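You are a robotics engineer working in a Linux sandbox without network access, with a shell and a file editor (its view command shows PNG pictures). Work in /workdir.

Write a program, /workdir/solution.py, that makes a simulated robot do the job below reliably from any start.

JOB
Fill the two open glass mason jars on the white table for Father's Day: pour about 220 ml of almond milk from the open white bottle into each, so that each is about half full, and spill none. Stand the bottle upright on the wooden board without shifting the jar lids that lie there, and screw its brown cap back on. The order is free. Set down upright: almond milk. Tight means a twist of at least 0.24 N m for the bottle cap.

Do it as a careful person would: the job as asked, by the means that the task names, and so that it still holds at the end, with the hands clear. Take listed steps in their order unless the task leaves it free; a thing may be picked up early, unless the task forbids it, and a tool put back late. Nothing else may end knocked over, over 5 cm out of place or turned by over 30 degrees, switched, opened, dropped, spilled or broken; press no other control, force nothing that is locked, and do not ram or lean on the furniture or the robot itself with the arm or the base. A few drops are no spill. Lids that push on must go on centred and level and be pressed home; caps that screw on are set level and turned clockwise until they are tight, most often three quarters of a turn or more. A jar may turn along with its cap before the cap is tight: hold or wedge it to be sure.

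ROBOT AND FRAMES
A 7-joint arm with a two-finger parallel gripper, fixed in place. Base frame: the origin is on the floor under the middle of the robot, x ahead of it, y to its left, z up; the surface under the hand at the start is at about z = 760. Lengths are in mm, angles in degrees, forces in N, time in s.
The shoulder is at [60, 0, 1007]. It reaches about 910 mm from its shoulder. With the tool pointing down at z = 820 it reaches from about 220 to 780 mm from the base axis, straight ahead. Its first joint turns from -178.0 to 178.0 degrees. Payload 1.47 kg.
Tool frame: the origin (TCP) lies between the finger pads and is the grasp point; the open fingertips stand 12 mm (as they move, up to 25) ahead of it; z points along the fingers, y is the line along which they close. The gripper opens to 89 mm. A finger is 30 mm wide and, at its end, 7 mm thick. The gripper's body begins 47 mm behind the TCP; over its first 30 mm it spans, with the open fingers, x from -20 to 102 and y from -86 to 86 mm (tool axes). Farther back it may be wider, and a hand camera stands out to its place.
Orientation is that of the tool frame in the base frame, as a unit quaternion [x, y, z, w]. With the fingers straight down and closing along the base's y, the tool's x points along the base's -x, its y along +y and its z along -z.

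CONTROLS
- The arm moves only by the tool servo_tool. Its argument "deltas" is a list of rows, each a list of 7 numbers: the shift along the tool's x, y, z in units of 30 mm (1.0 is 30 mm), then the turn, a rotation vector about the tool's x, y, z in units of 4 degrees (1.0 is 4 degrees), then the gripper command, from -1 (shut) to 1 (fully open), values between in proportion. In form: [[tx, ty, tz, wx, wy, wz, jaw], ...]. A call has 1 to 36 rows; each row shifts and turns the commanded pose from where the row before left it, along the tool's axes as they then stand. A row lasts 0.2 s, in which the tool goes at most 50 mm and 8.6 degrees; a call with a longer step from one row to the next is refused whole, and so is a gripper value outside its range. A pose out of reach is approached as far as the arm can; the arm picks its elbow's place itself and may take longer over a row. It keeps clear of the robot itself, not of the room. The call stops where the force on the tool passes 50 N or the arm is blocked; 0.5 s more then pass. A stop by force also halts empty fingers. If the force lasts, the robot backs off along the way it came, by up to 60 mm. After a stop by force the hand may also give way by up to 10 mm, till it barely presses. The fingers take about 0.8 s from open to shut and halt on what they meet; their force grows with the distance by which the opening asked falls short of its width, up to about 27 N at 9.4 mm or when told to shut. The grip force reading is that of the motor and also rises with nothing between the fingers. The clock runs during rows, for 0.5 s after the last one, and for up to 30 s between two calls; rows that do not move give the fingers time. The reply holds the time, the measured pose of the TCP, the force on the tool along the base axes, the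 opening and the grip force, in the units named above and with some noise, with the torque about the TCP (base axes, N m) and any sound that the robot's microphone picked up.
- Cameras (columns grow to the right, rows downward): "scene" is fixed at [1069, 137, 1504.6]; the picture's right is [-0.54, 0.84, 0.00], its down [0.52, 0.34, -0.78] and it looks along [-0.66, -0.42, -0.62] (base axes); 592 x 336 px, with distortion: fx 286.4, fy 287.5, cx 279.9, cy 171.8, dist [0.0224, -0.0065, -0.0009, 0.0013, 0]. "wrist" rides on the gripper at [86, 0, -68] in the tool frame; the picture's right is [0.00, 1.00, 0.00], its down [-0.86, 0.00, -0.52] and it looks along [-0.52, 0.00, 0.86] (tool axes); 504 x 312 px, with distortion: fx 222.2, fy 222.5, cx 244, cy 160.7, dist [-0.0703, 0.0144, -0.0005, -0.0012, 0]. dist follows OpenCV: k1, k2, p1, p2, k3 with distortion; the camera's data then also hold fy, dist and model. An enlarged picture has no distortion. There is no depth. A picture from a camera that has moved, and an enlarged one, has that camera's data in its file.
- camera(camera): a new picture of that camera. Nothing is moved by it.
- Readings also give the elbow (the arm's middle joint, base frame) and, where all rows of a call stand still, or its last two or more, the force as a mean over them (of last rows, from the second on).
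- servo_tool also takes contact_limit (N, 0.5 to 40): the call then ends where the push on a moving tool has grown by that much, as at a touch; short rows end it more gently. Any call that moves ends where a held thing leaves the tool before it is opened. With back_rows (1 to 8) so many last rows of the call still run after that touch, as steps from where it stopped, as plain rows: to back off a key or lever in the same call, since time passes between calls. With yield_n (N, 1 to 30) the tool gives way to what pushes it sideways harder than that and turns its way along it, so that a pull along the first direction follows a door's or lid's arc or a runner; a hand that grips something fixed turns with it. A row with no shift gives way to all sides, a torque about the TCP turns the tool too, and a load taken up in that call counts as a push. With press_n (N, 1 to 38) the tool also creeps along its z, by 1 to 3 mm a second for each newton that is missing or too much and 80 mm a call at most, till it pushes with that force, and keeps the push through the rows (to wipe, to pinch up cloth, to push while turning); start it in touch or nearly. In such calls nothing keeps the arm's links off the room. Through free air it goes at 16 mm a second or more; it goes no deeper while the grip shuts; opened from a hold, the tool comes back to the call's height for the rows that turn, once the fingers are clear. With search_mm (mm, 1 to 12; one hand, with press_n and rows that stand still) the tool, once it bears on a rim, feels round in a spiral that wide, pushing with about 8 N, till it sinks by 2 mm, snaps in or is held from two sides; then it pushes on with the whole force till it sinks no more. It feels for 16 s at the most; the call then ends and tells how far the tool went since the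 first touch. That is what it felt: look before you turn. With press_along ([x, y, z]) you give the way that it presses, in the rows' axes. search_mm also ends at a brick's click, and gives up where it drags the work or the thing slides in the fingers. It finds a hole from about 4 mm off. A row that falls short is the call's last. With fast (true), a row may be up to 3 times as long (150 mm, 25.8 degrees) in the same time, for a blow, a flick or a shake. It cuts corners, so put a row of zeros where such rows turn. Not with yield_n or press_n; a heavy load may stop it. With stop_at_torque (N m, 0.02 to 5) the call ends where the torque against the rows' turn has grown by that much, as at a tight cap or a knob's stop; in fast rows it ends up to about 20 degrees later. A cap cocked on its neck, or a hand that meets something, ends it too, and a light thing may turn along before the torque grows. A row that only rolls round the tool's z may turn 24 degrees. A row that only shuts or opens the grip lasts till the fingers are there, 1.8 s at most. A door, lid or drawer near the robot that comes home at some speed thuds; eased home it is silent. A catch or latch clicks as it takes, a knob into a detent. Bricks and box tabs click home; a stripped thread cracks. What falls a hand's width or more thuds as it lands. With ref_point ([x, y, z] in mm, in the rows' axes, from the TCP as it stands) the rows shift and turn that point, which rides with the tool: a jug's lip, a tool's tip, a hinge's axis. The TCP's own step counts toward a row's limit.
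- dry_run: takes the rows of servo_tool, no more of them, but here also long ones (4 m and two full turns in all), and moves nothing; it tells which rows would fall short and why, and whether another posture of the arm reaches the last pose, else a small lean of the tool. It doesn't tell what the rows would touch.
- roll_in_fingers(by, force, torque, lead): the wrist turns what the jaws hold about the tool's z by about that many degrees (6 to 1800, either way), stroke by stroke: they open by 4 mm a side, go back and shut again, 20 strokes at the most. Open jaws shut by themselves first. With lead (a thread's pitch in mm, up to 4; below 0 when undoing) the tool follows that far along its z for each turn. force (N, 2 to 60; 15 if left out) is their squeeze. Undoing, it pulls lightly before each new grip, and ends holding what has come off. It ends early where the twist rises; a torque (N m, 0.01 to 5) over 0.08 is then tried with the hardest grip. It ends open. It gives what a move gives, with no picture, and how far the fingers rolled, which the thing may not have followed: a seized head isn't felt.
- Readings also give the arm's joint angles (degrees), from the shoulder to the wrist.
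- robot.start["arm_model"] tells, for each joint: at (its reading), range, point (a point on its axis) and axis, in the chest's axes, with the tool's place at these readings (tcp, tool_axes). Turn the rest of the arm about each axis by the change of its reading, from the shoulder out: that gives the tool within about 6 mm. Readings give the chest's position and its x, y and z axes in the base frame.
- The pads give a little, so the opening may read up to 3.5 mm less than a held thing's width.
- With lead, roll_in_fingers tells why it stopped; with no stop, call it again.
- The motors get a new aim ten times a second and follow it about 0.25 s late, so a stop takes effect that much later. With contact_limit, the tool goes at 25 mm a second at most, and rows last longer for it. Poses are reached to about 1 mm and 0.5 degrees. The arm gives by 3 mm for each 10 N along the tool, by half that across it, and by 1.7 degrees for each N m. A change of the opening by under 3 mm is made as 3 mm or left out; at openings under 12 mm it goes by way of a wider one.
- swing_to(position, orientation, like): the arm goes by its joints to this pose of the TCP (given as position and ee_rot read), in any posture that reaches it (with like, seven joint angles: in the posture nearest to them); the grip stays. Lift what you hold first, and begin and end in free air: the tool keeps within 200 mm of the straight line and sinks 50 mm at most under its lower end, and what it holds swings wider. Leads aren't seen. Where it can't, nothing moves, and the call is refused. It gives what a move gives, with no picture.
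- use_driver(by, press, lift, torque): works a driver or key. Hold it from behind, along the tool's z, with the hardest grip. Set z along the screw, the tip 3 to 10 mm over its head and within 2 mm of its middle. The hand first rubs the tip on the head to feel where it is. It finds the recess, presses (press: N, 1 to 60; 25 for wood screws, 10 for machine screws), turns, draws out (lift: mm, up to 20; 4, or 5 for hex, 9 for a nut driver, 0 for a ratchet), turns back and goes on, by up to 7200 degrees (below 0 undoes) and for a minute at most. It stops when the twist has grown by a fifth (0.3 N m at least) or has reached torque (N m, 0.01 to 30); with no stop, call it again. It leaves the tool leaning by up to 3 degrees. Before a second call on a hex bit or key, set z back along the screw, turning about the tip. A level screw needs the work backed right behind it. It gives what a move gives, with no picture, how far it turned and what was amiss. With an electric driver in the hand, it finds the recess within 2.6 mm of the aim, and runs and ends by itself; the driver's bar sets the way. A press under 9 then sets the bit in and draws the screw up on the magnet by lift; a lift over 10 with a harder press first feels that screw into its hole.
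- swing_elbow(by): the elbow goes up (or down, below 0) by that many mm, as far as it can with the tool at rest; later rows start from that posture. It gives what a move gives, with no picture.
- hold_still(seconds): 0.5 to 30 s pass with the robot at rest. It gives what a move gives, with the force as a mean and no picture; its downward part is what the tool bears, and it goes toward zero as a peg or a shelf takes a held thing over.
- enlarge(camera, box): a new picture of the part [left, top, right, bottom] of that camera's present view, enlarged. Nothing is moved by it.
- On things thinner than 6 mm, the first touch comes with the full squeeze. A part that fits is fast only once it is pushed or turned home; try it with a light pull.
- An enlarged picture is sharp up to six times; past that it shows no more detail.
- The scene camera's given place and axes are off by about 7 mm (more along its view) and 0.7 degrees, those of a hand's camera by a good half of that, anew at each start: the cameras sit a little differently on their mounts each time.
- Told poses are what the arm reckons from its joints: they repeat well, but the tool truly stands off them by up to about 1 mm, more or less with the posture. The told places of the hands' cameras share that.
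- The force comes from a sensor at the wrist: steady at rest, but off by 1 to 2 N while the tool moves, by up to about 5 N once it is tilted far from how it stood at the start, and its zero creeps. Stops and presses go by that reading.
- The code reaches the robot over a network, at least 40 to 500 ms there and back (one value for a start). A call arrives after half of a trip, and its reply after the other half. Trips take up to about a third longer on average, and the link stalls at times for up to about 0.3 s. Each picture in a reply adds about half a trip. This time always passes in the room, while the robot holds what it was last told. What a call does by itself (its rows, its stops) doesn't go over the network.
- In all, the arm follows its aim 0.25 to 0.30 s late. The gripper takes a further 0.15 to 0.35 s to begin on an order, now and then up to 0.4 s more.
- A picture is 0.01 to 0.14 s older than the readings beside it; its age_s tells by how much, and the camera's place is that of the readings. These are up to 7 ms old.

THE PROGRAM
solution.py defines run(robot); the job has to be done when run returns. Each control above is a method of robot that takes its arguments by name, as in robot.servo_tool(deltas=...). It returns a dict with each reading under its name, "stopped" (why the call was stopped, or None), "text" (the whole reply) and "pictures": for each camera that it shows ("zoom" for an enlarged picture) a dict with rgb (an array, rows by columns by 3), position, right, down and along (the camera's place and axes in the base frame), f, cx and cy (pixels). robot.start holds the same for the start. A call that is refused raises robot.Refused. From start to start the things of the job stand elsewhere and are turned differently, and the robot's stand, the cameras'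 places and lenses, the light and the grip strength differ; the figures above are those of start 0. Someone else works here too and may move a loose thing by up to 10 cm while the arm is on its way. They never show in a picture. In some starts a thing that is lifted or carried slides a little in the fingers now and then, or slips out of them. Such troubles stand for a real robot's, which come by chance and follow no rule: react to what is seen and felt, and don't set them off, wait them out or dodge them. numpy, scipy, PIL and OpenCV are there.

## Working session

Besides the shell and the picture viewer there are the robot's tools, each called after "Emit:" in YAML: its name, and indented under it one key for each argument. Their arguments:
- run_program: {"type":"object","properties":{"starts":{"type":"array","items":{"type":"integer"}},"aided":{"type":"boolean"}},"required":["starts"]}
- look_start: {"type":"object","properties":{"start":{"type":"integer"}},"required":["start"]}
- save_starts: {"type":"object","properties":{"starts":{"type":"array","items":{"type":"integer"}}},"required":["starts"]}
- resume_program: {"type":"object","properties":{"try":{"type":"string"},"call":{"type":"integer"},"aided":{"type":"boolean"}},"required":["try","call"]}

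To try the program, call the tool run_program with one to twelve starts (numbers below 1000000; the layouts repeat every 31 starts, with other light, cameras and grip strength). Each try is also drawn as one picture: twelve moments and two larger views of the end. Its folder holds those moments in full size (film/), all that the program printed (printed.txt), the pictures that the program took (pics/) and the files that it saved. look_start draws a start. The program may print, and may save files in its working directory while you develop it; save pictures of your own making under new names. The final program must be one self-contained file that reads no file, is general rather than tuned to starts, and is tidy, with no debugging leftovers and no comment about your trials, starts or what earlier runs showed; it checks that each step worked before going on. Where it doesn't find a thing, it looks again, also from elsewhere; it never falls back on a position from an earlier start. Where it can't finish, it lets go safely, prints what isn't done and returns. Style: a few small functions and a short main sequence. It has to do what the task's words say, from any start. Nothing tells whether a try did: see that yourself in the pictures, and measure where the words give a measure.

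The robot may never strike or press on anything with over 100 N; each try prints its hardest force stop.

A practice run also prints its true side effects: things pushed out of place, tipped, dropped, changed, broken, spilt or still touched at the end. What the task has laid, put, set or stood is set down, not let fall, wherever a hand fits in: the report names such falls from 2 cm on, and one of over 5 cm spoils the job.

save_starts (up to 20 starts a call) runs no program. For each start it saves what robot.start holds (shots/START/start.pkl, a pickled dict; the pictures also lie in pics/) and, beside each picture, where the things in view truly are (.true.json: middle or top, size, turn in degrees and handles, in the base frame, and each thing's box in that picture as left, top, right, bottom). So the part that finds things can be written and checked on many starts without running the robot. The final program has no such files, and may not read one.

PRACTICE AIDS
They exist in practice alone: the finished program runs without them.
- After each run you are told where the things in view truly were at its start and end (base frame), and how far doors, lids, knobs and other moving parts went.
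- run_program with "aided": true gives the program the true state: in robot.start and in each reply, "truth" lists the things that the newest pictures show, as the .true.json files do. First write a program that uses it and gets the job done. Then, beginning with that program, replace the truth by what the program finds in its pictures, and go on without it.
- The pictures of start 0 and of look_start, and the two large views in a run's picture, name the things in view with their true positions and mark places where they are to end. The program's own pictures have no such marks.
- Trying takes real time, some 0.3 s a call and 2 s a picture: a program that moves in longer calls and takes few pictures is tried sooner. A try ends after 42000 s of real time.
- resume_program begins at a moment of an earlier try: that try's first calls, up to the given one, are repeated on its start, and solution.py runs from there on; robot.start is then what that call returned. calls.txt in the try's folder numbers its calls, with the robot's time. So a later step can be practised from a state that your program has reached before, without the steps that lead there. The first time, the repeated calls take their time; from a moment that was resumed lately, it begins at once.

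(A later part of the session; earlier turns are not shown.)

Emit:
run_program:
  starts: [5,7,8,9,11,12,13,14,16,22,28,30]
  aided: true

```text
start 5: the program ran to its end; ended at 510 s after 342 calls; force stops 0; side effects: none; picture: runs/025_start5/film.png
truly, at the start (base frame, mm): original almond milk bottle middle [487.0, -303.0, 871.0], turned 83.0 degrees; mason jar middle [576.0, -64.0, 821.0], turned -11.0 degrees; mason jar middle [494.0, -186.0, 821.0], turned 151.0 degrees; backing board top [590.0, 390.0, 793.0], turned -90.0 degrees
truly, at the end (base frame, mm): original almond milk bottle middle [578.0, 393.0, 904.0], turned 57.0 degrees; mason jar middle [576.0, -64.0, 821.0], turned -11.0 degrees; mason jar middle [494.0, -186.0, 821.0], turned 151.0 degrees; bottle cap middle [578.0, 393.0, 1010.0], turned -135.0 degrees; screw band middle [550.0, 275.0, 801.0], turned -29.0 degrees; drilled jar lid middle [550.0, 275.0, 796.0], turned -29.0 degrees; pine backing board middle [591.0, 340.0, 776.0], turned -90.0 degrees; screw band middle [653.0, 183.0, 801.0], turned -15.0 degrees; pilot-holed jar lid middle [653.0, 183.0, 796.0], turned -15.0 degrees
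truly, parts that move: drill chuck turns from 0 (shut) to 360 (open) degrees: -0 at the start, -0 to -0 on the way, -0 at the end; drill speed switch slides from 0 (shut) to 9 (open) mm: 0 at the start, 0 to 0 on the way, 0 at the end; drill trigger slides from 0 (shut) to 7 (open) mm: -0 at the start, -0 to -0 on the way, -0 at the end; clippers handle turns from 0 (shut) to 20 (open) degrees: 20 at the start, 20 to 20 on the way, 20 at the end; kitchen scale tare button slides from 0 (shut) to 2 (open) mm: -0 at the start, -0 to -0 on the way, -0 at the end

start 7: the program ran to its end; ended at 604 s after 330 calls; force stops 0; side effects: none; picture: runs/025_start7/film.png
truly, at the start (base frame, mm): original almond milk bottle middle [124.0, -606.0, 871.0], turned -71.0 degrees; mason jar middle [288.0, -564.0, 821.0], turned -121.0 degrees; mason jar middle [435.0, -398.0, 821.0], turned 4.0 degrees; backing board top [728.0, -177.0, 793.0], turned -135.0 degrees; screw band middle [619.0, -230.0, 801.0], turned -74.0 degrees; drilled jar lid middle [619.0, -230.0, 796.0], turned -74.0 degrees
truly, at the end (base frame, mm): original almond milk bottle middle [716.0, -172.0, 904.0], turned -98.0 degrees; mason jar middle [288.0, -564.0, 821.0], turned -121.0 degrees; mason jar middle [435.0, -398.0, 821.0], turned 4.0 degrees; bottle cap middle [716.0, -172.0, 1010.0], turned 54.0 degrees; screw band middle [619.0, -230.0, 801.0], turned -74.0 degrees; drilled jar lid middle [619.0, -230.0, 796.0], turned -74.0 degrees; pine backing board middle [694.0, -213.0, 776.0], turned -135.0 degrees; screw band middle [627.0, -368.0, 801.0], turned -60.0 degrees; pilot-holed jar lid middle [627.0, -368.0, 796.0], turned -60.0 degrees
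truly, parts that move: drill chuck turns from 0 (shut) to 360 (open) degrees: -0 at the start, -0 to -0 on the way, -0 at the end; clippers handle turns from 0 (shut) to 20 (open) degrees: 20 at the start, 20 to 20 on the way, 20 at the end; drill speed switch slides from 0 (shut) to 9 (open) mm: 0 at the start, 0 to 0 on the way, 0 at the end; kitchen scale tare button slides from 0 (shut) to 2 (open) mm: -0 at the start, -0 to -0 on the way, -0 at the end; drill trigger slides from 0 (shut) to 7 (open) mm: -0 at the start, -0 to -0 on the way, -0 at the end

start 8: the program ran to its end; ended at 529 s after 338 calls; force stops 0; side effects: none; picture: runs/025_start8/film.png
truly, at the start (base frame, mm): original almond milk bottle middle [446.0, -375.0, 871.0], turned -119.0 degrees; mason jar middle [575.0, -55.0, 821.0], turned 11.0 degrees; mason jar middle [527.0, 78.0, 821.0], turned -21.0 degrees; backing board top [590.0, 440.0, 793.0], turned -90.0 degrees; bottle cap middle [320.0, -200.0, 768.0], turned -90.0 degrees
truly, at the end (base frame, mm): original almond milk bottle middle [585.0, 441.0, 905.0], turned -109.0 degrees; mason jar middle [575.0, -55.0, 821.0], turned 11.0 degrees; mason jar middle [527.0, 78.0, 821.0], turned -21.0 degrees; bottle cap middle [582.0, 440.0, 1011.0], turned 95.0 degrees; screw band middle [550.0, 325.0, 801.0], turned -29.0 degrees; drilled jar lid middle [550.0, 325.0, 796.0], turned -29.0 degrees; pine backing board middle [591.0, 390.0, 776.0], turned -90.0 degrees; screw band middle [653.0, 233.0, 801.0], turned -15.0 degrees; pilot-holed jar lid middle [653.0, 233.0, 796.0], turned -15.0 degrees
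truly, parts that move: drill chuck turns from 0 (shut) to 360 (open) degrees: -0 at the start, -0 to -0 on the way, -0 at the end; drill speed switch slides from 0 (shut) to 9 (open) mm: 0 at the start, 0 to 0 on the way, 0 at the end; clippers handle turns from 0 (shut) to 20 (open) degrees: 20 at the start, 20 to 20 on the way, 20 at the end; kitchen scale tare button slides from 0 (shut) to 2 (open) mm: -0 at the start, -0 to -0 on the way, -0 at the end; drill trigger slides from 0 (shut) to 7 (open) mm: -0 at the start, -0 to -0 on the way, -0 at the end

start 9: the program ran to its end; ended at 496 s after 341 calls; force stops 0; side effects: none; picture: runs/025_start9/film.png
truly, at the start (base frame, mm): original almond milk bottle middle [57.0, -666.0, 871.0], turned -127.0 degrees; mason jar middle [306.0, -394.0, 821.0], turned -172.0 degrees; mason jar middle [496.0, -468.0, 821.0], turned 150.0 degrees; backing board top [728.0, -177.0, 793.0], turned -135.0 degrees; bottle cap middle [85.0, -438.0, 768.0], turned -135.0 degrees; clippers handle middle [433.0, -575.0, 765.0], turned to 20.0 degrees (shut 0.0, open 20.0)
truly, at the end (base frame, mm): original almond milk bottle middle [731.0, -168.0, 905.0], turned -126.0 degrees; mason jar middle [306.0, -394.0, 821.0], turned -172.0 degrees; mason jar middle [496.0, -468.0, 821.0], turned 150.0 degrees; backing board top [728.0, -177.0, 793.0], turned -135.0 degrees; bottle cap middle [729.0, -165.0, 1011.0], turned 22.0 degrees; screw band middle [619.0, -230.0, 801.0], turned -74.0 degrees; wood shaving middle [580.0, -243.0, 794.0], turned 145.0 degrees; drilled jar lid middle [619.0, -230.0, 796.0], turned -74.0 degrees; pine backing board middle [694.0, -213.0, 776.0], turned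 -135.0 degrees; screw band middle [627.0, -368.0, 801.0], turned -60.0 degrees; pilot-holed jar lid middle [627.0, -368.0, 796.0], turned -60.0 degrees
truly, parts that move: clippers handle turns from 0 (shut) to 20 (open) degrees: 20 at the start, 20 to 20 on the way, 20 at the end; drill chuck turns from 0 (shut) to 360 (open) degrees: -0 at the start, -0 to -0 on the way, -0 at the end; drill speed switch slides from 0 (shut) to 9 (open) mm: 0 at the start, 0 to 0 on the way, 0 at the end; kitchen scale tare button slides from 0 (shut) to 2 (open) mm: -0 at the start, -0 to -0 on the way, -0 at the end; drill direction switch slides from -4 (shut) to 4 (open) mm: 4 at the start, 4 to 4 on the way, 4 at the end; drill trigger slides from 0 (shut) to 7 (open) mm: -0 at the start, -0 to -0 on the way, -0 at the end

start 11: the program ran to its end; ended at 535 s after 342 calls; force stops 0; side effects: none; picture: runs/025_start11/film.png
truly, at the start (base frame, mm): original almond milk bottle middle [79.0, -721.0, 871.0], turned -145.0 degrees; mason jar middle [286.0, -440.0, 821.0], turned 9.0 degrees; mason jar middle [374.0, -330.0, 821.0], turned -148.0 degrees; backing board top [764.0, -141.0, 793.0], turned -135.0 degrees
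truly, at the end (base frame, mm): original almond milk bottle middle [770.0, -136.0, 905.0], turned -128.0 degrees; mason jar middle [286.0, -440.0, 821.0], turned 9.0 degrees; mason jar middle [374.0, -330.0, 821.0], turned -148.0 degrees; bottle cap middle [768.0, -133.0, 1011.0], turned -140.0 degrees; screw band middle [654.0, -195.0, 801.0], turned -74.0 degrees; drilled jar lid middle [654.0, -195.0, 796.0], turned -74.0 degrees; pine backing board middle [729.0, -177.0, 776.0], turned -135.0 degrees; screw band middle [662.0, -332.0, 801.0], turned -60.0 degrees; pilot-holed jar lid middle [662.0, -332.0, 796.0], turned -60.0 degrees
truly, parts that move: drill chuck turns from 0 (shut) to 360 (open) degrees: -0 at the start, -0 to -0 on the way, -0 at the end; clippers handle turns from 0 (shut) to 20 (open) degrees: 20 at the start, 20 to 20 on the way, 20 at the end; kitchen scale tare button slides from 0 (shut) to 2 (open) mm: -0 at the start, -0 to -0 on the way, -0 at the end; drill speed switch slides from 0 (shut) to 9 (open) mm: 0 at the start, 0 to 0 on the way, 0 at the end

start 12: the program ran to its end; ended at 652 s after 423 calls; force stops 0; side effects: none; picture: runs/025_start12/film.png
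truly, at the start (base frame, mm): original almond milk bottle middle [192.0, -619.0, 871.0], turned -168.0 degrees; mason jar middle [530.0, -440.0, 821.0], turned -144.0 degrees; mason jar middle [460.0, -362.0, 821.0], turned -133.0 degrees; backing board top [764.0, -141.0, 793.0], turned -135.0 degrees
truly, at the end (base frame, mm): original almond milk bottle middle [766.0, -132.0, 905.0], turned 152.0 degrees; mason jar middle [530.0, -440.0, 821.0], turned -144.0 degrees; mason jar middle [460.0, -362.0, 821.0], turned -133.0 degrees; backing board top [764.0, -141.0, 793.0], turned -135.0 degrees; bottle cap middle [764.0, -129.0, 1011.0], turned 7.0 degrees; screw band middle [654.0, -195.0, 801.0], turned -74.0 degrees; drilled jar lid middle [654.0, -195.0, 796.0], turned -74.0 degrees; pine backing board middle [729.0, -177.0, 776.0], turned -135.0 degrees; screw band middle [662.0, -332.0, 801.0], turned -60.0 degrees; pilot-holed jar lid middle [662.0, -332.0, 796.0], turned -60.0 degrees
truly, parts that move: drill chuck turns from 0 (shut) to 360 (open) degrees: -0 at the start, -0 to -0 on the way, -0 at the end; clippers handle turns from 0 (shut) to 20 (open) degrees: 20 at the start, 20 to 20 on the way, 20 at the end; drill speed switch slides from 0 (shut) to 9 (open) mm: 0 at the start, 0 to 0 on the way, 0 at the end; kitchen scale tare button slides from 0 (shut) to 2 (open) mm: -0 at the start, -0 to -0 on the way, -0 at the end; drill direction switch slides from -4 (shut) to 4 (open) mm: 4 at the start, 4 to 4 on the way, 4 at the end; drill trigger slides from 0 (shut) to 7 (open) mm: -0 at the start, -0 to -0 on the way, -0 at the end

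start 13: the program ran to its end; ended at 515 s after 335 calls; force stops 0; side effects: none; picture: runs/025_start13/film.png
truly, at the start (base frame, mm): original almond milk bottle middle [179.0, -677.0, 871.0], turned 156.0 degrees; mason jar middle [381.0, -572.0, 821.0], turned -25.0 degrees; mason jar middle [453.0, -431.0, 821.0], turned -12.0 degrees; backing board top [764.0, -212.0, 793.0], turned -135.0 degrees; bottle cap middle [120.0, -474.0, 768.0], turned -135.0 degrees
truly, at the end (base frame, mm): original almond milk bottle middle [764.0, -202.0, 905.0], turned 136.0 degrees; mason jar middle [381.0, -572.0, 821.0], turned -25.0 degrees; mason jar middle [453.0, -431.0, 821.0], turned -12.0 degrees; bottle cap middle [762.0, -200.0, 1011.0], turned 90.0 degrees; screw band middle [654.0, -265.0, 801.0], turned -74.0 degrees; drilled jar lid middle [654.0, -265.0, 796.0], turned -74.0 degrees; pine backing board middle [729.0, -248.0, 776.0], turned -135.0 degrees; screw band middle [662.0, -403.0, 801.0], turned -60.0 degrees
truly, parts that move: drill chuck turns from 0 (shut) to 360 (open) degrees: -0 at the start, -0 to -0 on the way, -0 at the end; clippers handle turns from 0 (shut) to 20 (open) degrees: 20 at the start, 20 to 20 on the way, 20 at the end; drill trigger slides from 0 (shut) to 7 (open) mm: -0 at the start, -0 to -0 on the way, -0 at the end; drill speed switch slides from 0 (shut) to 9 (open) mm: 0 at the start, 0 to 0 on the way, 0 at the end

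start 14: the program ran to its end; ended at 506 s after 336 calls; force stops 0; side effects: none; picture: runs/025_start14/film.png
truly, at the start (base frame, mm): original almond milk bottle middle [453.0, -436.0, 871.0], turned -177.0 degrees; mason jar middle [581.0, -156.0, 821.0], turned 178.0 degrees; mason jar middle [560.0, 29.0, 821.0], turned 126.0 degrees; backing board top [590.0, 390.0, 793.0], turned -90.0 degrees; screw band middle [550.0, 275.0, 801.0], turned -29.0 degrees; drilled jar lid middle [550.0, 275.0, 796.0], turned -29.0 degrees; screw band middle [653.0, 183.0, 801.0], turned -15.0 degrees; pilot-holed jar lid middle [653.0, 183.0, 796.0], turned -15.0 degrees
truly, at the end (base frame, mm): original almond milk bottle middle [589.0, 394.0, 905.0], turned -154.0 degrees; mason jar middle [581.0, -156.0, 821.0], turned 178.0 degrees; mason jar middle [560.0, 29.0, 821.0], turned 126.0 degrees; bottle cap middle [586.0, 394.0, 1011.0], turned 101.0 degrees; screw band middle [550.0, 275.0, 801.0], turned -29.0 degrees; drilled jar lid middle [550.0, 275.0, 796.0], turned -29.0 degrees; pine backing board middle [591.0, 340.0, 776.0], turned -90.0 degrees; screw band middle [653.0, 183.0, 801.0], turned -15.0 degrees; pilot-holed jar lid middle [653.0, 183.0, 796.0], turned -15.0 degrees
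truly, parts that move: drill chuck turns from 0 (shut) to 360 (open) degrees: -0 at the start, -0 to -0 on the way, -0 at the end; drill speed switch slides from 0 (shut) to 9 (open) mm: 0 at the start, 0 to 0 on the way, 0 at the end; clippers handle turns from 0 (shut) to 20 (open) degrees: 20 at the start, 20 to 20 on the way, 20 at the end; kitchen scale tare button slides from 0 (shut) to 2 (open) mm: -0 at the start, -0 to -0 on the way, -0 at the end; drill trigger slides from 0 (shut) to 7 (open) mm: -0 at the start, -0 to -0 on the way, -0 at the end

start 16: the program ran to its end; ended at 515 s after 338 calls; force stops 0; side effects: none; picture: runs/025_start16/film.png
truly, at the start (base frame, mm): original almond milk bottle middle [470.0, -221.0, 871.0], turned 27.0 degrees; mason jar middle [593.0, -39.0, 821.0], turned 3.0 degrees; mason jar middle [495.0, 80.0, 821.0], turned -155.0 degrees; backing board top [590.0, 440.0, 793.0], turned -90.0 degrees
truly, at the end (base frame, mm): original almond milk bottle middle [587.0, 442.0, 905.0], turned 4.0 degrees; mason jar middle [593.0, -39.0, 821.0], turned 3.0 degrees; mason jar middle [495.0, 80.0, 821.0], turned -155.0 degrees; backing board top [590.0, 440.0, 793.0], turned -90.0 degrees; bottle cap middle [584.0, 443.0, 1011.0], turned 96.0 degrees; screw band middle [550.0, 325.0, 801.0], turned -29.0 degrees; drilled jar lid middle [550.0, 325.0, 796.0], turned -29.0 degrees; pine backing board middle [591.0, 390.0, 776.0], turned -90.0 degrees; screw band middle [653.0, 233.0, 801.0], turned -15.0 degrees; pilot-holed jar lid middle [653.0, 233.0, 796.0], turned -15.0 degrees
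truly, parts that move: drill chuck turns from 0 (shut) to 360 (open) degrees: -0 at the start, -0 to -0 on the way, -0 at the end; drill speed switch slides from 0 (shut) to 9 (open) mm: 0 at the start, 0 to 0 on the way, 0 at the end; clippers handle turns from 0 (shut) to 20 (open) degrees: 20 at the start, 20 to 20 on the way, 20 at the end; kitchen scale tare button slides from 0 (shut) to 2 (open) mm: -0 at the start, -0 to -0 on the way, -0 at the end

start 22: the program ran to its end; ended at 528 s after 353 calls; force stops 0; side effects: none; picture: runs/025_start22/film.png
truly, at the start (base frame, mm): original almond milk bottle middle [64.0, -740.0, 871.0], turned -131.0 degrees; mason jar middle [197.0, -583.0, 821.0], turned 138.0 degrees; mason jar middle [431.0, -503.0, 821.0], turned -168.0 degrees; backing board top [728.0, -247.0, 793.0], turned -135.0 degrees; bottle cap middle [85.0, -509.0, 768.0], turned -135.0 degrees
truly, at the end (base frame, mm): original almond milk bottle middle [721.0, -241.0, 904.0], turned -156.0 degrees; mason jar middle [197.0, -583.0, 821.0], turned 138.0 degrees; mason jar middle [431.0, -503.0, 821.0], turned -168.0 degrees; bottle cap middle [721.0, -241.0, 1010.0], turned -129.0 degrees; screw band middle [619.0, -301.0, 801.0], turned -74.0 degrees; drilled jar lid middle [619.0, -301.0, 796.0], turned -74.0 degrees; pine backing board middle [694.0, -283.0, 776.0], turned -135.0 degrees; screw band middle [627.0, -439.0, 801.0], turned -60.0 degrees; pilot-holed jar lid middle [627.0, -439.0, 796.0], turned -60.0 degrees
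truly, parts that move: drill chuck turns from 0 (shut) to 360 (open) degrees: -0 at the start, -0 to -0 on the way, -0 at the end; clippers handle turns from 0 (shut) to 20 (open) degrees: 20 at the start, 20 to 20 on the way, 20 at the end; drill speed switch slides from 0 (shut) to 9 (open) mm: 0 at the start, 0 to 0 on the way, 0 at the end; kitchen scale tare button slides from 0 (shut) to 2 (open) mm: -0 at the start, -0 to -0 on the way, -0 at the end; drill trigger slides from 0 (shut) to 7 (open) mm: -0 at the start, -0 to -0 on the way, -0 at the end

start 28: the program ran to its end; ended at 559 s after 338 calls; force stops 0; side effects: none; picture: runs/025_start28/film.png
truly, at the start (base frame, mm): original almond milk bottle middle [50.0, -743.0, 871.0], turned -103.0 degrees; mason jar middle [277.0, -516.0, 821.0], turned -144.0 degrees; mason jar middle [325.0, -409.0, 821.0], turned -72.0 degrees; backing board top [693.0, -212.0, 793.0], turned -135.0 degrees
truly, at the end (base frame, mm): original almond milk bottle middle [687.0, -209.0, 904.0], turned -63.0 degrees; mason jar middle [277.0, -516.0, 821.0], turned -144.0 degrees; mason jar middle [325.0, -409.0, 821.0], turned -72.0 degrees; bottle cap middle [687.0, -209.0, 1010.0], turned 39.0 degrees; screw band middle [583.0, -265.0, 801.0], turned -74.0 degrees; drilled jar lid middle [583.0, -265.0, 796.0], turned -74.0 degrees; pine backing board middle [658.0, -248.0, 776.0], turned -135.0 degrees; screw band middle [592.0, -403.0, 801.0], turned -60.0 degrees; pilot-holed jar lid middle [592.0, -403.0, 796.0], turned -60.0 degrees
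truly, parts that move: drill chuck turns from 0 (shut) to 360 (open) degrees: -0 at the start, -0 to -0 on the way, -0 at the end; clippers handle turns from 0 (shut) to 20 (open) degrees: 20 at the start, 20 to 20 on the way, 20 at the end; kitchen scale tare button slides from 0 (shut) to 2 (open) mm: -0 at the start, -0 to -0 on the way, -0 at the end; drill trigger slides from 0 (shut) to 7 (open) mm: -0 at the start, -0 to -0 on the way, -0 at the end

start 30: the program ran to its end; ended at 508 s after 346 calls; force stops 0; side effects: none; picture: runs/025_start30/film.png
truly, at the start (base frame, mm): original almond milk bottle middle [42.0, -750.0, 871.0], turned 22.0 degrees; mason jar middle [282.0, -480.0, 821.0], turned -141.0 degrees; mason jar middle [493.0, -457.0, 821.0], turned 154.0 degrees; backing board top [728.0, -177.0, 793.0], turned -135.0 degrees; screw band middle [619.0, -230.0, 801.0], turned -74.0 degrees; drilled jar lid middle [619.0, -230.0, 796.0], turned -74.0 degrees; screw band middle [627.0, -368.0, 801.0], turned -60.0 degrees; pilot-holed jar lid middle [627.0, -368.0, 796.0], turned -60.0 degrees; clippers handle middle [433.0, -575.0, 765.0], turned to 20.0 degrees (shut 0.0, open 20.0)
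truly, at the end (base frame, mm): original almond milk bottle middle [724.0, -169.0, 904.0], turned 45.0 degrees; mason jar middle [282.0, -480.0, 821.0], turned -141.0 degrees; mason jar middle [493.0, -457.0, 821.0], turned 154.0 degrees; bottle cap middle [724.0, -169.0, 1010.0], turned 17.0 degrees; screw band middle [619.0, -230.0, 801.0], turned -74.0 degrees; drilled jar lid middle [619.0, -230.0, 796.0], turned -74.0 degrees; metal shaving middle [559.0, -315.0, 794.0], turned 5.0 degrees; pine backing board middle [694.0, -213.0, 776.0], turned -135.0 degrees; screw band middle [627.0, -368.0, 801.0], turned -60.0 degrees; pilot-holed jar lid middle [627.0, -368.0, 796.0], turned -60.0 degrees
truly, parts that move: clippers handle turns from 0 (shut) to 20 (open) degrees: 20 at the start, 20 to 20 on the way, 20 at the end; drill chuck turns from 0 (shut) to 360 (open) degrees: -0 at the start, -0 to -0 on the way, -0 at the end; drill speed switch slides from 0 (shut) to 9 (open) mm: 0 at the start, 0 to 0 on the way, 0 at the end; kitchen scale tare button slides from 0 (shut) to 2 (open) mm: -0 at the start, -0 to -0 on the way, -0 at the end; drill direction switch slides from -4 (shut) to 4 (open) mm: 4 at the start, 4 to 4 on the way, 4 at the end; drill trigger slides from 0 (shut) to 7 (open) mm: -0 at the start, -0 to -0 on the way, -0 at the end
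```

```bash
cd /workdir && ls && ls runs | tail -15 && wc -l dev/main.py dev/probe.py && cat lg.sh
```

```text
dev
last.py
lastp.py
lg.sh
mont.py
pics
pm.py
prof.py
runs
shots
solution.py
start0
tab.py
023_start4
023_start5
024_start5
025_start11
025_start12
025_start13
025_start14
025_start16
025_start22
025_start28
025_start30
025_start5
025_start7
025_start8
025_start9
 1018 dev/main.py
   68 dev/probe.py
 1086 total
#!/bin/bash
# lg.sh RUN [from-pattern]
grep -v -e peak -e TILT -e LOSS -e '   weigh' runs/$1/log.txt | sed 's/ cap \[.*//' | sed -n "/${2:-.}/,\$p" | cut -c1-200
```

```bash
cd /workdir && sed -n 1,520p dev/main.py
```

```text
"""Pours almond milk into two jars, screws the bottle's cap on and stands the bottle on the board.

Lengths are in mm, angles in degrees, forces in N and volumes in ml. Poses are 4 x 4 matrices in the base frame.
"""
from collections import namedtuple
from contextlib import suppress
from functools import partial

import cv2
import numpy as np
from scipy import ndimage
from scipy.optimize import least_squares
from scipy.signal import fftconvolve
from scipy.spatial.transform import Rotation

PORTION = 220.0
MILK_WEIGHT = 0.0101
TIGHT_TWISTS = (0.34, 0.32, 0.3, 0.27)

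TABLE, BOARD = 760.0, 793.0
JAR_RIM = TABLE + 122
BOTTLE_HEIGHT, CAPPED_HEIGHT, EMPTY_WEIGHT = 222.0, 226.0, 0.3
BOTTLE_PROFILE = np.array([[0, 8, 131, 164.3, 198.7, 222], [36, 40.8, 40.8, 33.6, 19, 19]])
CAP_HEIGHT, CAP_RADIUS, CAP_BORE = 17.0, 22.3, 19.6

BOTTLE_GRASP = 100.0
CAP_GRASP = 25.0
CARRY_Z, HOVER_Z, HIGH_Z = 1025.0, 1075.0, 1130.0
FULL_OPENING = 89.0
SHOULDER = np.array([60.0, 0.0])
UP = np.array([0.0, 0.0, 1.0])


class Trouble(Exception):
    """A step did not work."""


class Dropped(Trouble):
    """What the hand held has slipped out of it."""


# Geometry

def turn(axis, degrees):
    return Rotation.from_rotvec(np.radians(degrees) * np.asarray(axis, float)).as_matrix()


def pose(axes, place=(0, 0, 0)):
    matrix = np.eye(4)
    matrix[:3, :3], matrix[:3, 3] = axes, place
    return matrix


def shifted(start, by):
    return pose(start[:3, :3], start[:3, 3] + by)


def at_height(start, z):
    return shifted(start, (z - start[2, 3]) * UP)


def heading(degrees):
    return np.array([np.cos(np.radians(degrees)), np.sin(np.radians(degrees)), 0.0])


def bearing(place):
    return np.degrees(np.arctan2(place[1] - SHOULDER[1], place[0] - SHOULDER[0]))


def polar(degrees, reach):
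    return SHOULDER + reach * heading(degrees)[:2]


def distance(a, b):
    return np.linalg.norm(np.subtract(a, b), axis=-1)


def side_pose(place, z, slant):
    """The tool level, its camera on top, pointing by slant to the left of straight away from the shoulder."""
    ahead = heading(bearing(place) + slant)
    return pose(np.column_stack([UP, np.cross(ahead, UP), ahead]), [*place, z])


def down_pose(place, z, wrist=-165):
    """The tool pointing down, with the last joint at about wrist."""
    ahead = heading(bearing(place) - wrist)
    return pose(np.column_stack([ahead, np.cross(ahead, UP), -UP]), [*place, z])


def high_pose(place, down):
    near = polar(bearing(place), 480)
    return down_pose(near, HIGH_Z, -120) if down else side_pose(near, HIGH_Z, 75)


def points_down(tool):
    return tool[2, 2] < -0.7


def wrist_angle(down):
    return (bearing(down[:2, 3]) - np.degrees(np.arctan2(down[1, 0], down[0, 0])) + 180) % 360 - 180


def rotation_between(a, b):
    return Rotation.from_matrix(a[:3, :3].T @ b[:3, :3]).as_rotvec(degrees=True)


def between(a, b, share):
    """A pose on the way from a to b, which leads in an arc round the shoulder."""
    frames = [pose(turn(UP, angle), [*SHOULDER, 0]) for angle in
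              np.interp([0, 1, share], [0, 1], [bearing(a[:2, 3]), bearing(b[:2, 3])])]
    a, b = np.linalg.inv(frames[0]) @ a, np.linalg.inv(frames[1]) @ b
    return frames[2] @ pose(a[:3, :3] @ turn(rotation_between(a, b), share), a[:3, 3] + share * (b - a)[:3, 3])


# The arm

class ArmModel:
    def __init__(self, start):
        model = start["arm_model"]
        self.readings = np.array(model["at"])
        self.low, self.high = np.array(model["range"]).T
        self.points = np.add(model["point"], start["chest position"])
        self.axes = model["axis"] / np.linalg.norm(model["axis"], axis=1, keepdims=True)
        self.tool = pose(Rotation.from_quat(start["ee_rot"]).as_matrix(), np.add(model["tcp"], start["chest position"]))

    def forward(self, joints):
        """The tool's pose, and a point on each joint's axis and its direction."""
        turns = Rotation.from_rotvec((joints - self.readings)[:, None] * self.axes, degrees=True).as_matrix()
        link, points, axes = np.eye(4), [], []
        for rotation, point, axis in zip(turns, self.points, self.axes):
            points.append(link[:3, :3] @ point + link[:3, 3])
            axes.append(link[:3, :3] @ axis)
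            link = link @ pose(rotation, point - rotation @ point)
        return link @ self.tool, np.array(points), np.array(axes)

    def inverse(self, goal):
        """Joint angles for a side or down pose with the elbow up, or None."""
        toward = bearing(goal[:2, 3])
        if points_down(goal):
            joints = np.array([toward, 0, 0, 90, 0, 90, wrist_angle(goal)])
        else:
            joints = np.array([toward - 25, 35, 0, 120, 90, 90, np.degrees(np.arccos(min(goal[2, 0], 1))) - 150])
        for _ in range(40):
            tool, points, axes = self.forward(joints)
            error = np.r_[(goal - tool)[:3, 3] / 300, tool[:3, :3] @ np.radians(rotation_between(tool, goal))]
            if np.abs(error).max() < 1e-3:
                return joints
            slope = np.vstack([np.cross(axes, tool[:3, 3] - points).T / 300, axes.T]) * [1, 1, 0, 1, 1, 1, 1]
            step = np.degrees(slope.T @ np.linalg.solve(slope @ slope.T + 1e-3 * np.eye(6), error))
            joints = np.clip(joints + step / max(1, np.abs(step).max() / 25), self.low, self.high)
        return None


class Hand:
    """Moves the tool and keeps its latest readings."""

    def __init__(self, robot):
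        self.robot, self.arm = robot, ArmModel(robot.start)
        self.opening, self.held = FULL_OPENING, None
        self.note(robot.start)

    def note(self, reply):
        self.reply, self.time, self.width = reply, reply["time_s"], reply["gripper_width"]
        self.pose = pose(Rotation.from_quat(reply["ee_rot"]).as_matrix(), reply["position"])
        self.place, self.z = self.pose[:2, 3], self.pose[2, 3]
        if self.held and self.width < self.held.width - 12:
            lost, self.held = self.held, None
            raise Dropped(f"the {lost.name} slipped out of the fingers")
        return reply["stopped"]

    def follow(self, poses, **options):
        """Runs one row for each pose and tells why it was stopped, if it was."""
        jaw = 2 * self.opening / FULL_OPENING - 1
        rows = [[*((b - a)[:3, 3] @ a[:3, :3] / 30), *(rotation_between(a, b) / 4), jaw]
                for a, b in zip([self.pose, *poses], poses)]
        return self.note(self.robot.servo_tool(deltas=np.array(rows).tolist(), **options))

    def move(self, goal, speed=200, spin=35):
        """Goes through free air, starting and ending softly."""
        seconds = max(distance(goal[:3, 3], self.pose[:3, 3]) / speed,
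                      np.linalg.norm(rotation_between(self.pose, goal)) / spin)
        count = int(seconds * 1.5 / 0.2) + 2
        shares = np.arange(1, count + 1) / count
        if count > 36:
            self.move(between(self.pose, goal, 0.5), speed, spin)
            self.move(goal, speed, spin)
        elif self.follow([between(self.pose, goal, s * s * (3 - 2 * s)) for s in shares]):
            raise Trouble(f"a move was stopped ({self.reply['stopped']})")

    def rise(self, z, speed=150):
        if self.z < z:
            self.move(at_height(self.pose, z), speed)

    def feel(self, goal, speed=7, limit=3):
        """Goes slowly toward the goal and tells whether something was touched on the way."""
        count = int(np.clip(distance(goal[:3, 3], self.pose[:3, 3]) / speed / 0.2, 1, 36))
        return bool(self.follow([between(self.pose, goal, (i + 1) / count) for i in range(count)], contact_limit=limit))

    def travel(self, goal):
        """Goes over the top of things to a side or down pose. The tool changes between the two high up."""
        if points_down(goal) != points_down(self.pose):
            self.travel(high_pose(self.place, points_down(self.pose)))
            self.move(high_pose(self.place, points_down(goal)))
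        if self.z > HIGH_Z - 10 and abs(self.reply["joint angles"][2]) > 15:
            self.raise_elbow()
        self.rise(min(goal[2, 3], HOVER_Z) - 5)
        spin = wrist_angle(goal) - self.reply["joint angles"][6]
        if points_down(goal) and abs(spin) > 60:
            self.roll(spin)
        self.move(goal)

    def raise_elbow(self):
        joints = self.arm.inverse(self.pose)
        if joints is not None:
            with suppress(self.robot.Refused):
                self.note(self.robot.swing_to(position=self.reply["position"], orientation=self.reply["ee_rot"],
                                              like=joints.tolist()))

    def roll(self, degrees, spin=80, **options):
        """Turns about the tool's z, clockwise as seen from behind."""
        count = int(np.ceil(abs(degrees) / spin / 0.2))
        return self.follow([self.pose @ pose(turn(UP, degrees * (i + 1) / count)) for i in range(count)], **options)

    def open(self, opening=FULL_OPENING):
        self.opening, self.held = opening, None
        self.follow([self.pose] * 2)

    def grip(self, kind):
        """Shuts the fingers and tells whether they hold a thing as wide as this kind."""
        self.open(0)
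        self.held = kind if abs(self.width - kind.width) < 6 else None
        return bool(self.held)

    def press(self, force):
        """Builds up an even push along the tool, giving way to the side forces and tilts that come with it."""
        for share in (0.5, 1, 1):
            self.follow([self.pose] * 5, press_n=share * force)
            side, tilt = np.multiply([self.reply["force"], self.reply["moment"]], [1, 1, 0])
            eased = pose(turn(tilt, 1.7) @ self.pose[:3, :3], self.pose[:3, 3] + 0.25 * side)
            self.follow([eased] * 3, press_n=share * force)

    def ease_off(self, by):
        """Takes a push back."""
        self.follow([shifted(self.pose, z * UP) for z in np.arange(2, by + 1, 2)])

    def load(self):
        """The downward force on the tool at rest."""
        self.note(self.robot.hold_still(seconds=0.5))
        return -self.reply["mean force"][2]

    def weigh(self, times=8):
        """The mean of several loads; each small move gives the reading a fresh error."""
        start, loads = self.pose, []
        for i in range(times):
            self.follow([shifted(start, UP * 3 * (1 - i % 2))])
            loads.append(self.load())
        return np.mean(loads)


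# Keeping clear: the hand and the held bottle are balls (x, y, z, radius) in the tool frame,
# and what stands on the table is a column (x, y, top, radius).

HAND_BALLS = np.array([[0, side * y, z, r] for side in (1, -1) for y, z, r in ((52, 0, 18), (62, -60, 27))]
                      + [[84, side * 24, -68, 23] for side in (1, -1)]
                      + [[0, 0, z, 48] for z in (-100, -150, -200, -247)], float)
BOTTLE_BALLS = np.array([[z - BOTTLE_GRASP, 0, 0, np.interp(z, *BOTTLE_PROFILE)] for z in np.linspace(15, 222, 19)])


def placed(balls, tool):
    return np.column_stack([balls[:, :3] @ tool[:3, :3].T + tool[:3, 3], balls[:, 3]])


def jar_columns(jars):
    return np.array([[*jar, top, radius] for jar in jars for top, radius in ((JAR_RIM, 33), (JAR_RIM - 20, 48))])


def gaps(balls, columns):
    """How far each ball's middle lies beside and above each column."""
    return np.maximum(distance(balls[:, None, :2], columns[:, :2]) - columns[:, 3], 0), balls[:, 2:3] - columns[:, 2]


def ease(arm, poses, columns):
    """The least room (mm) that the arm has at these poses; a joint near its end counts as little room."""
    least = np.inf
    for tool in poses:
        joints = arm.inverse(tool)
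        if joints is None:
            return -np.inf
        elbow, wrist = arm.forward(joints)[1][3:5]
        balls = np.vstack([placed(HAND_BALLS, tool), np.column_stack([np.linspace(wrist, elbow, 6), np.full(6, 58)])])
        beside, above = gaps(balls, columns)
        room = np.hypot(beside, np.maximum(above, 0)) - balls[:, 3:]
        least = min(least, room.min(), 2.5 * np.minimum(joints - arm.low, arm.high - joints).min(), joints[3] - 15)
    return least


SLANTS = np.arange(30, 121, 7.5)


def grasp_pose(place, floor, slant):
    tool = side_pose(place, floor + BOTTLE_GRASP, slant)
    return shifted(tool, -2 * tool[:3, 2])


def withdrawn(tool):
    return shifted(tool, 40 * UP - 45 * tool[:3, 2])


def best_slant(arm, place, floor, jars):
    """From which side the hand best holds a bottle that stands here, and the room that it then has."""
    grasps = [grasp_pose(place, floor, slant) for slant in SLANTS]
    rooms = [ease(arm, [grasp, withdrawn(grasp), at_height(grasp, HOVER_Z)], jar_columns(jars)) for grasp in grasps]
    return SLANTS[np.argmax(rooms)], max(rooms)


# Pictures

CAMERA_PLACE = np.array([86.0, 0.0, -68.0])
CAMERA_AXES = np.array([[0, 1, 0], [-0.855, 0, -0.519], [-0.519, 0, 0.855]])
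FINGER_OUTLINE = np.array([[8, 44.4, 12], [0, 44.4, 12], [-8, 44.4, 12], [-15, 44.4, 6], [-15, 44.4, 0],
                           [-15, 44.4, -6], [15, 48, 12], [15, 51.4, 7], [15, 51.4, 2]])


class View:
    """A picture with its camera. The colours are relative to white, and mount is the camera's offset."""

    def __init__(self, picture, white, mount=np.zeros(3)):
        self.camera = picture
        self.rgb = ((picture["rgb"] + 4.0) / white).astype(np.float32)
        self.axes = np.array([picture["right"], picture["down"], picture["along"]])
        self.origin = picture["position"] + mount @ self.axes
        self.hidden = np.zeros(self.rgb.shape[:2], np.float32)

    def pixel(self, local):
        camera = self.camera
        x, y = (np.clip(local[..., i] / np.maximum(local[..., 2], 1.0), -2, 2) for i in (0, 1))
        k1, k2, p1, p2, k3 = camera.get("dist", np.zeros(5))
        r2 = x * x + y * y
        gain = 1 + r2 * (k1 + r2 * (k2 + r2 * k3))
        u = camera["cx"] + camera["f"] * (x * gain + 2 * p1 * x * y + p2 * (r2 + 2 * x * x))
        v = camera["cy"] + camera.get("fy", camera["f"]) * (y * gain + 2 * p2 * x * y + p1 * (r2 + 2 * y * y))
        return np.float32(u), np.float32(v)

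    def project(self, points):
        return self.pixel((points - self.origin) @ self.axes.T)

    def on_plane(self, image, grid, z):
        """The image laid on a level grid at height z, and where that grid is in view."""
        u, v = self.project(np.dstack([grid, np.full(grid.shape[:2], z)]))
        seen = cv2.remap(self.hidden, u, v, cv2.INTER_LINEAR, borderValue=1.0) == 0
        return cv2.remap(image, u, v, cv2.INTER_CUBIC, borderMode=cv2.BORDER_REPLICATE), seen

    def log_gray(self):
        return np.log(self.rgb.mean(2) + 0.1)

    def redness(self):
        return np.log((self.rgb[..., 0] + 0.05) / (self.rgb[..., 1:].mean(2) + 0.05))

    def brown(self):
        r, g, b = np.moveaxis(self.rgb, 2, 0)
        return np.clip(np.log(r / b) / 0.35 - 1, 0, 1) * (r > g) * (g > 0.9 * b)

    def pale(self):
        return np.float32((self.rgb.min(2) > 0.55) & (self.rgb.max(2) < 1.3 * self.rgb.min(2)))


def camera_mount(view, fingers):
    """The camera's offset on its mount, from where the open fingers show in a mask of fourfold resolution."""
    edge = (ndimage.distance_transform_edt(~fingers) - ndimage.distance_transform_edt(fingers)) / 4
    outline = (np.vstack([FINGER_OUTLINE, FINGER_OUTLINE * [1, -1, 1]]) - CAMERA_PLACE) @ CAMERA_AXES.T

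    def misfit(mount):
        u, v = view.pixel(outline - mount)
        return ndimage.map_coordinates(edge, [4.0 * v + 1.5, 4.0 * u + 1.5], order=1, mode="nearest")

    guesses = np.mgrid[-8:9:2, -8:9:2, -8:9:2].reshape(3, -1).T
    guess = min(guesses, key=lambda mount: np.minimum(np.abs(misfit(mount)), 4).sum())
    return least_squares(lambda m: misfit(m - 20), guess + 20.0, loss="soft_l1", f_scale=0.5, diff_step=0.005).x - 20


SLIDES = np.mgrid[-36:21:1.5, -2:2.1:0.5, -6:20:0.7].reshape(3, -1).T


def bottle_outlines():
    """The held bottle's outline in the camera's axes, for each slide (x, y, z) that it may have made in the fingers."""
    heights = np.arange(101.0, 215, 2)
    radius = np.interp(heights, *BOTTLE_PROFILE)
    axis = SLIDES[:, None] + np.outer(heights - BOTTLE_GRASP, [1, 0, 0]) - CAMERA_PLACE
    back = radius * np.clip((radius - np.gradient(radius, heights) * axis[..., 0]) / axis[..., 2], -1, 1)
    across = np.sqrt(radius ** 2 - back ** 2)
    return np.hstack([axis + np.dstack([0 * back, side * across, -back]) for side in (1, -1)]) @ CAMERA_AXES.T


def make_grid(centre, half, step):
    ticks = np.arange(-half, half + step / 2, step)
    return np.dstack(np.meshgrid(centre[0] + ticks, centre[1] + ticks))


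def grid_step(grid):
    return grid[0, 1, 0] - grid[0, 0, 0]


def merged(views, grid, z, measure):
    """The mean of a measure over the views, favouring those that look steeply down."""
    total, weights = 0, 1e-9
    for view in views:
        value, seen = measure(view)
        weight = seen / (1 + (distance(grid, view.origin[:2]) / (view.origin[2] - z)) ** 2) ** 2
        total, weights = total + weight * value, weights + weight
    return total / weights


def plan_view(views, grid, z, image):
    return merged(views, grid, z, lambda view: view.on_plane(image(view), grid, z))


def ring_kernel(radius, width, step):
    offsets = make_grid((0, 0), step * np.ceil((radius + 2 * width) / step), step) @ [1, 1j]
    weight = np.exp(-((np.abs(offsets) - radius) / width) ** 2)
    return weight / weight.sum(), np.angle(offsets)


def ring_edges(views, grid, z, radius, image=View.log_gray):
    """How well edges follow a level ring round each grid point, in each of eight sectors."""
    def edges(view):
        flat, seen = view.on_plane(image(view), grid, z)
        rise_y, rise_x = np.gradient(cv2.GaussianBlur(flat, (0, 0), 0.6))
        slope = rise_x + 1j * rise_y
        grain = 2.5 * np.median(np.abs(slope[seen])) if seen.any() else 0
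        return slope ** 2 / (np.abs(slope) ** 2 + grain ** 2 + 1e-9), seen

    field = merged(views, grid, z, edges)
    weight, angle = ring_kernel(radius, max(grid_step(grid), 1.0), grid_step(grid))
    parts = [weight * np.maximum(np.cos(angle - k * np.pi / 4) - 0.7, 0) for k in range(8)]
    return np.array([fftconvolve(field, part / part.sum() * np.exp(-2j * angle), "same").real for part in parts])


def weaker(sectors):
    return np.sort(sectors, axis=0)[:5].mean(0)


def ring_mean(image, grid, radius, width):
    return fftconvolve(image, ring_kernel(radius, width, grid_step(grid))[0], "same")


def jar_score(views, grid):
    """The rings of the rim, the neck and the shoulder."""
    rings = ((0.5, JAR_RIM, 31.3), (0.25, JAR_RIM - 16, 28.3), (0.25, JAR_RIM - 27, 36.5))
    return weaker(sum(share * ring_edges(views, grid, z, radius) for share, z, radius in rings))


def mouth_score(views, grid):
    """A ring that is darker inside than round about."""
    gray = plan_view(views, grid, TABLE + BOTTLE_HEIGHT, View.log_gray)
    darker = ring_mean(gray, grid, 23, 3) - ring_mean(gray, grid, 8, 5)
    return weaker(ring_edges(views, grid, TABLE + BOTTLE_HEIGHT, 18.5)) * np.clip(darker / 0.25, 0, 1)


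def cap_score(views, grid, top=TABLE + CAP_HEIGHT):
    """A round outline that is brown inside."""
    brown = ring_mean(plan_view(views, grid, top - 3, View.brown), grid, 12, 8)
    outline = np.maximum(*(ring_edges(views, grid, z, CAP_RADIUS, View.redness) for z in (top, top - CAP_HEIGHT)))
    return weaker(outline) * np.clip(brown / 0.3, 0, 1)


def capped_score(views, grid):
    return cap_score(views, grid, TABLE + CAPPED_HEIGHT)


Kind = namedtuple("Kind", "name top width radius score enough")
JAR = Kind("jar", JAR_RIM, 80, 60, jar_score, 0.2)
OPEN_BOTTLE = Kind("bottle", TABLE + BOTTLE_HEIGHT, 80, 30, mouth_score, 0.35)
CAPPED_BOTTLE = Kind("bottle", TABLE + CAPPED_HEIGHT, 80, 45, capped_score, 0.35)
CAP = Kind("cap", TABLE + CAP_HEIGHT, 2 * CAP_RADIUS, 45, cap_score, 0.4)


def peak(score, grid):
    best = np.unravel_index(np.argmax(score), score.shape)
    weight = (score > score[best] - 0.1 * abs(score[best]) - 1e-9) & (distance(grid, grid[best]) < 5 * grid_step(grid))
    return grid[weight].mean(0), score[best]


def apart(grid, places, gap):
    return np.all([distance(grid, place) > gap for place in places], axis=0) | np.zeros(grid.shape[:2], bool)


def largest(mask):
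    labels, count = ndimage.label(mask)
    return labels == 1 + np.argmax(np.bincount(labels.ravel(), minlength=2)[1:])


class Eye:
    """Finds things with the wrist camera."""

    def __init__(self, hand):
        self.hand, self.robot = hand, hand.robot
        self.grid = make_grid(polar(-20, 220), 800, 2.5)
        self.white = self.mount = self.fingers = self.outlines = self.views = self.table = None

    def picture(self):
        return self.robot.camera(camera="wrist")["pictures"]["wrist"]

    def view(self, picture):
        view = View(picture, self.white, self.mount)
        if self.hand.opening == FULL_OPENING and "dist" in picture:
            view.hidden = self.fingers
        return view

    def calibrate(self, pictures):
        pixels = np.concatenate([picture["rgb"].reshape(-1, 3) for picture in pictures])
        self.white = np.median(pixels[pixels.mean(1) >= np.percentile(pixels.mean(1), 60)], axis=0)
        brightest = np.max([picture["rgb"].mean(2) for picture in pictures], axis=0)
        dark = cv2.resize(brightest, None, fx=4, fy=4, interpolation=cv2.INTER_CUBIC) < 0.58 * np.median(brightest[170:230])
        self.mount = camera_mount(View(pictures[0], self.white), dark)
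        self.fingers = cv2.dilate(np.float32(dark[::4, ::4]), np.ones((5, 5)))
        self.outlines = View(pictures[0], self.white).pixel(bottle_outlines() - self.mount)

    def survey(self, offset=0):
        """Sweeps over the table, near and far, with the hand open."""
        stations = [(angle + offset, 360, 1200) for angle in range(-85, 41, 25)]
```

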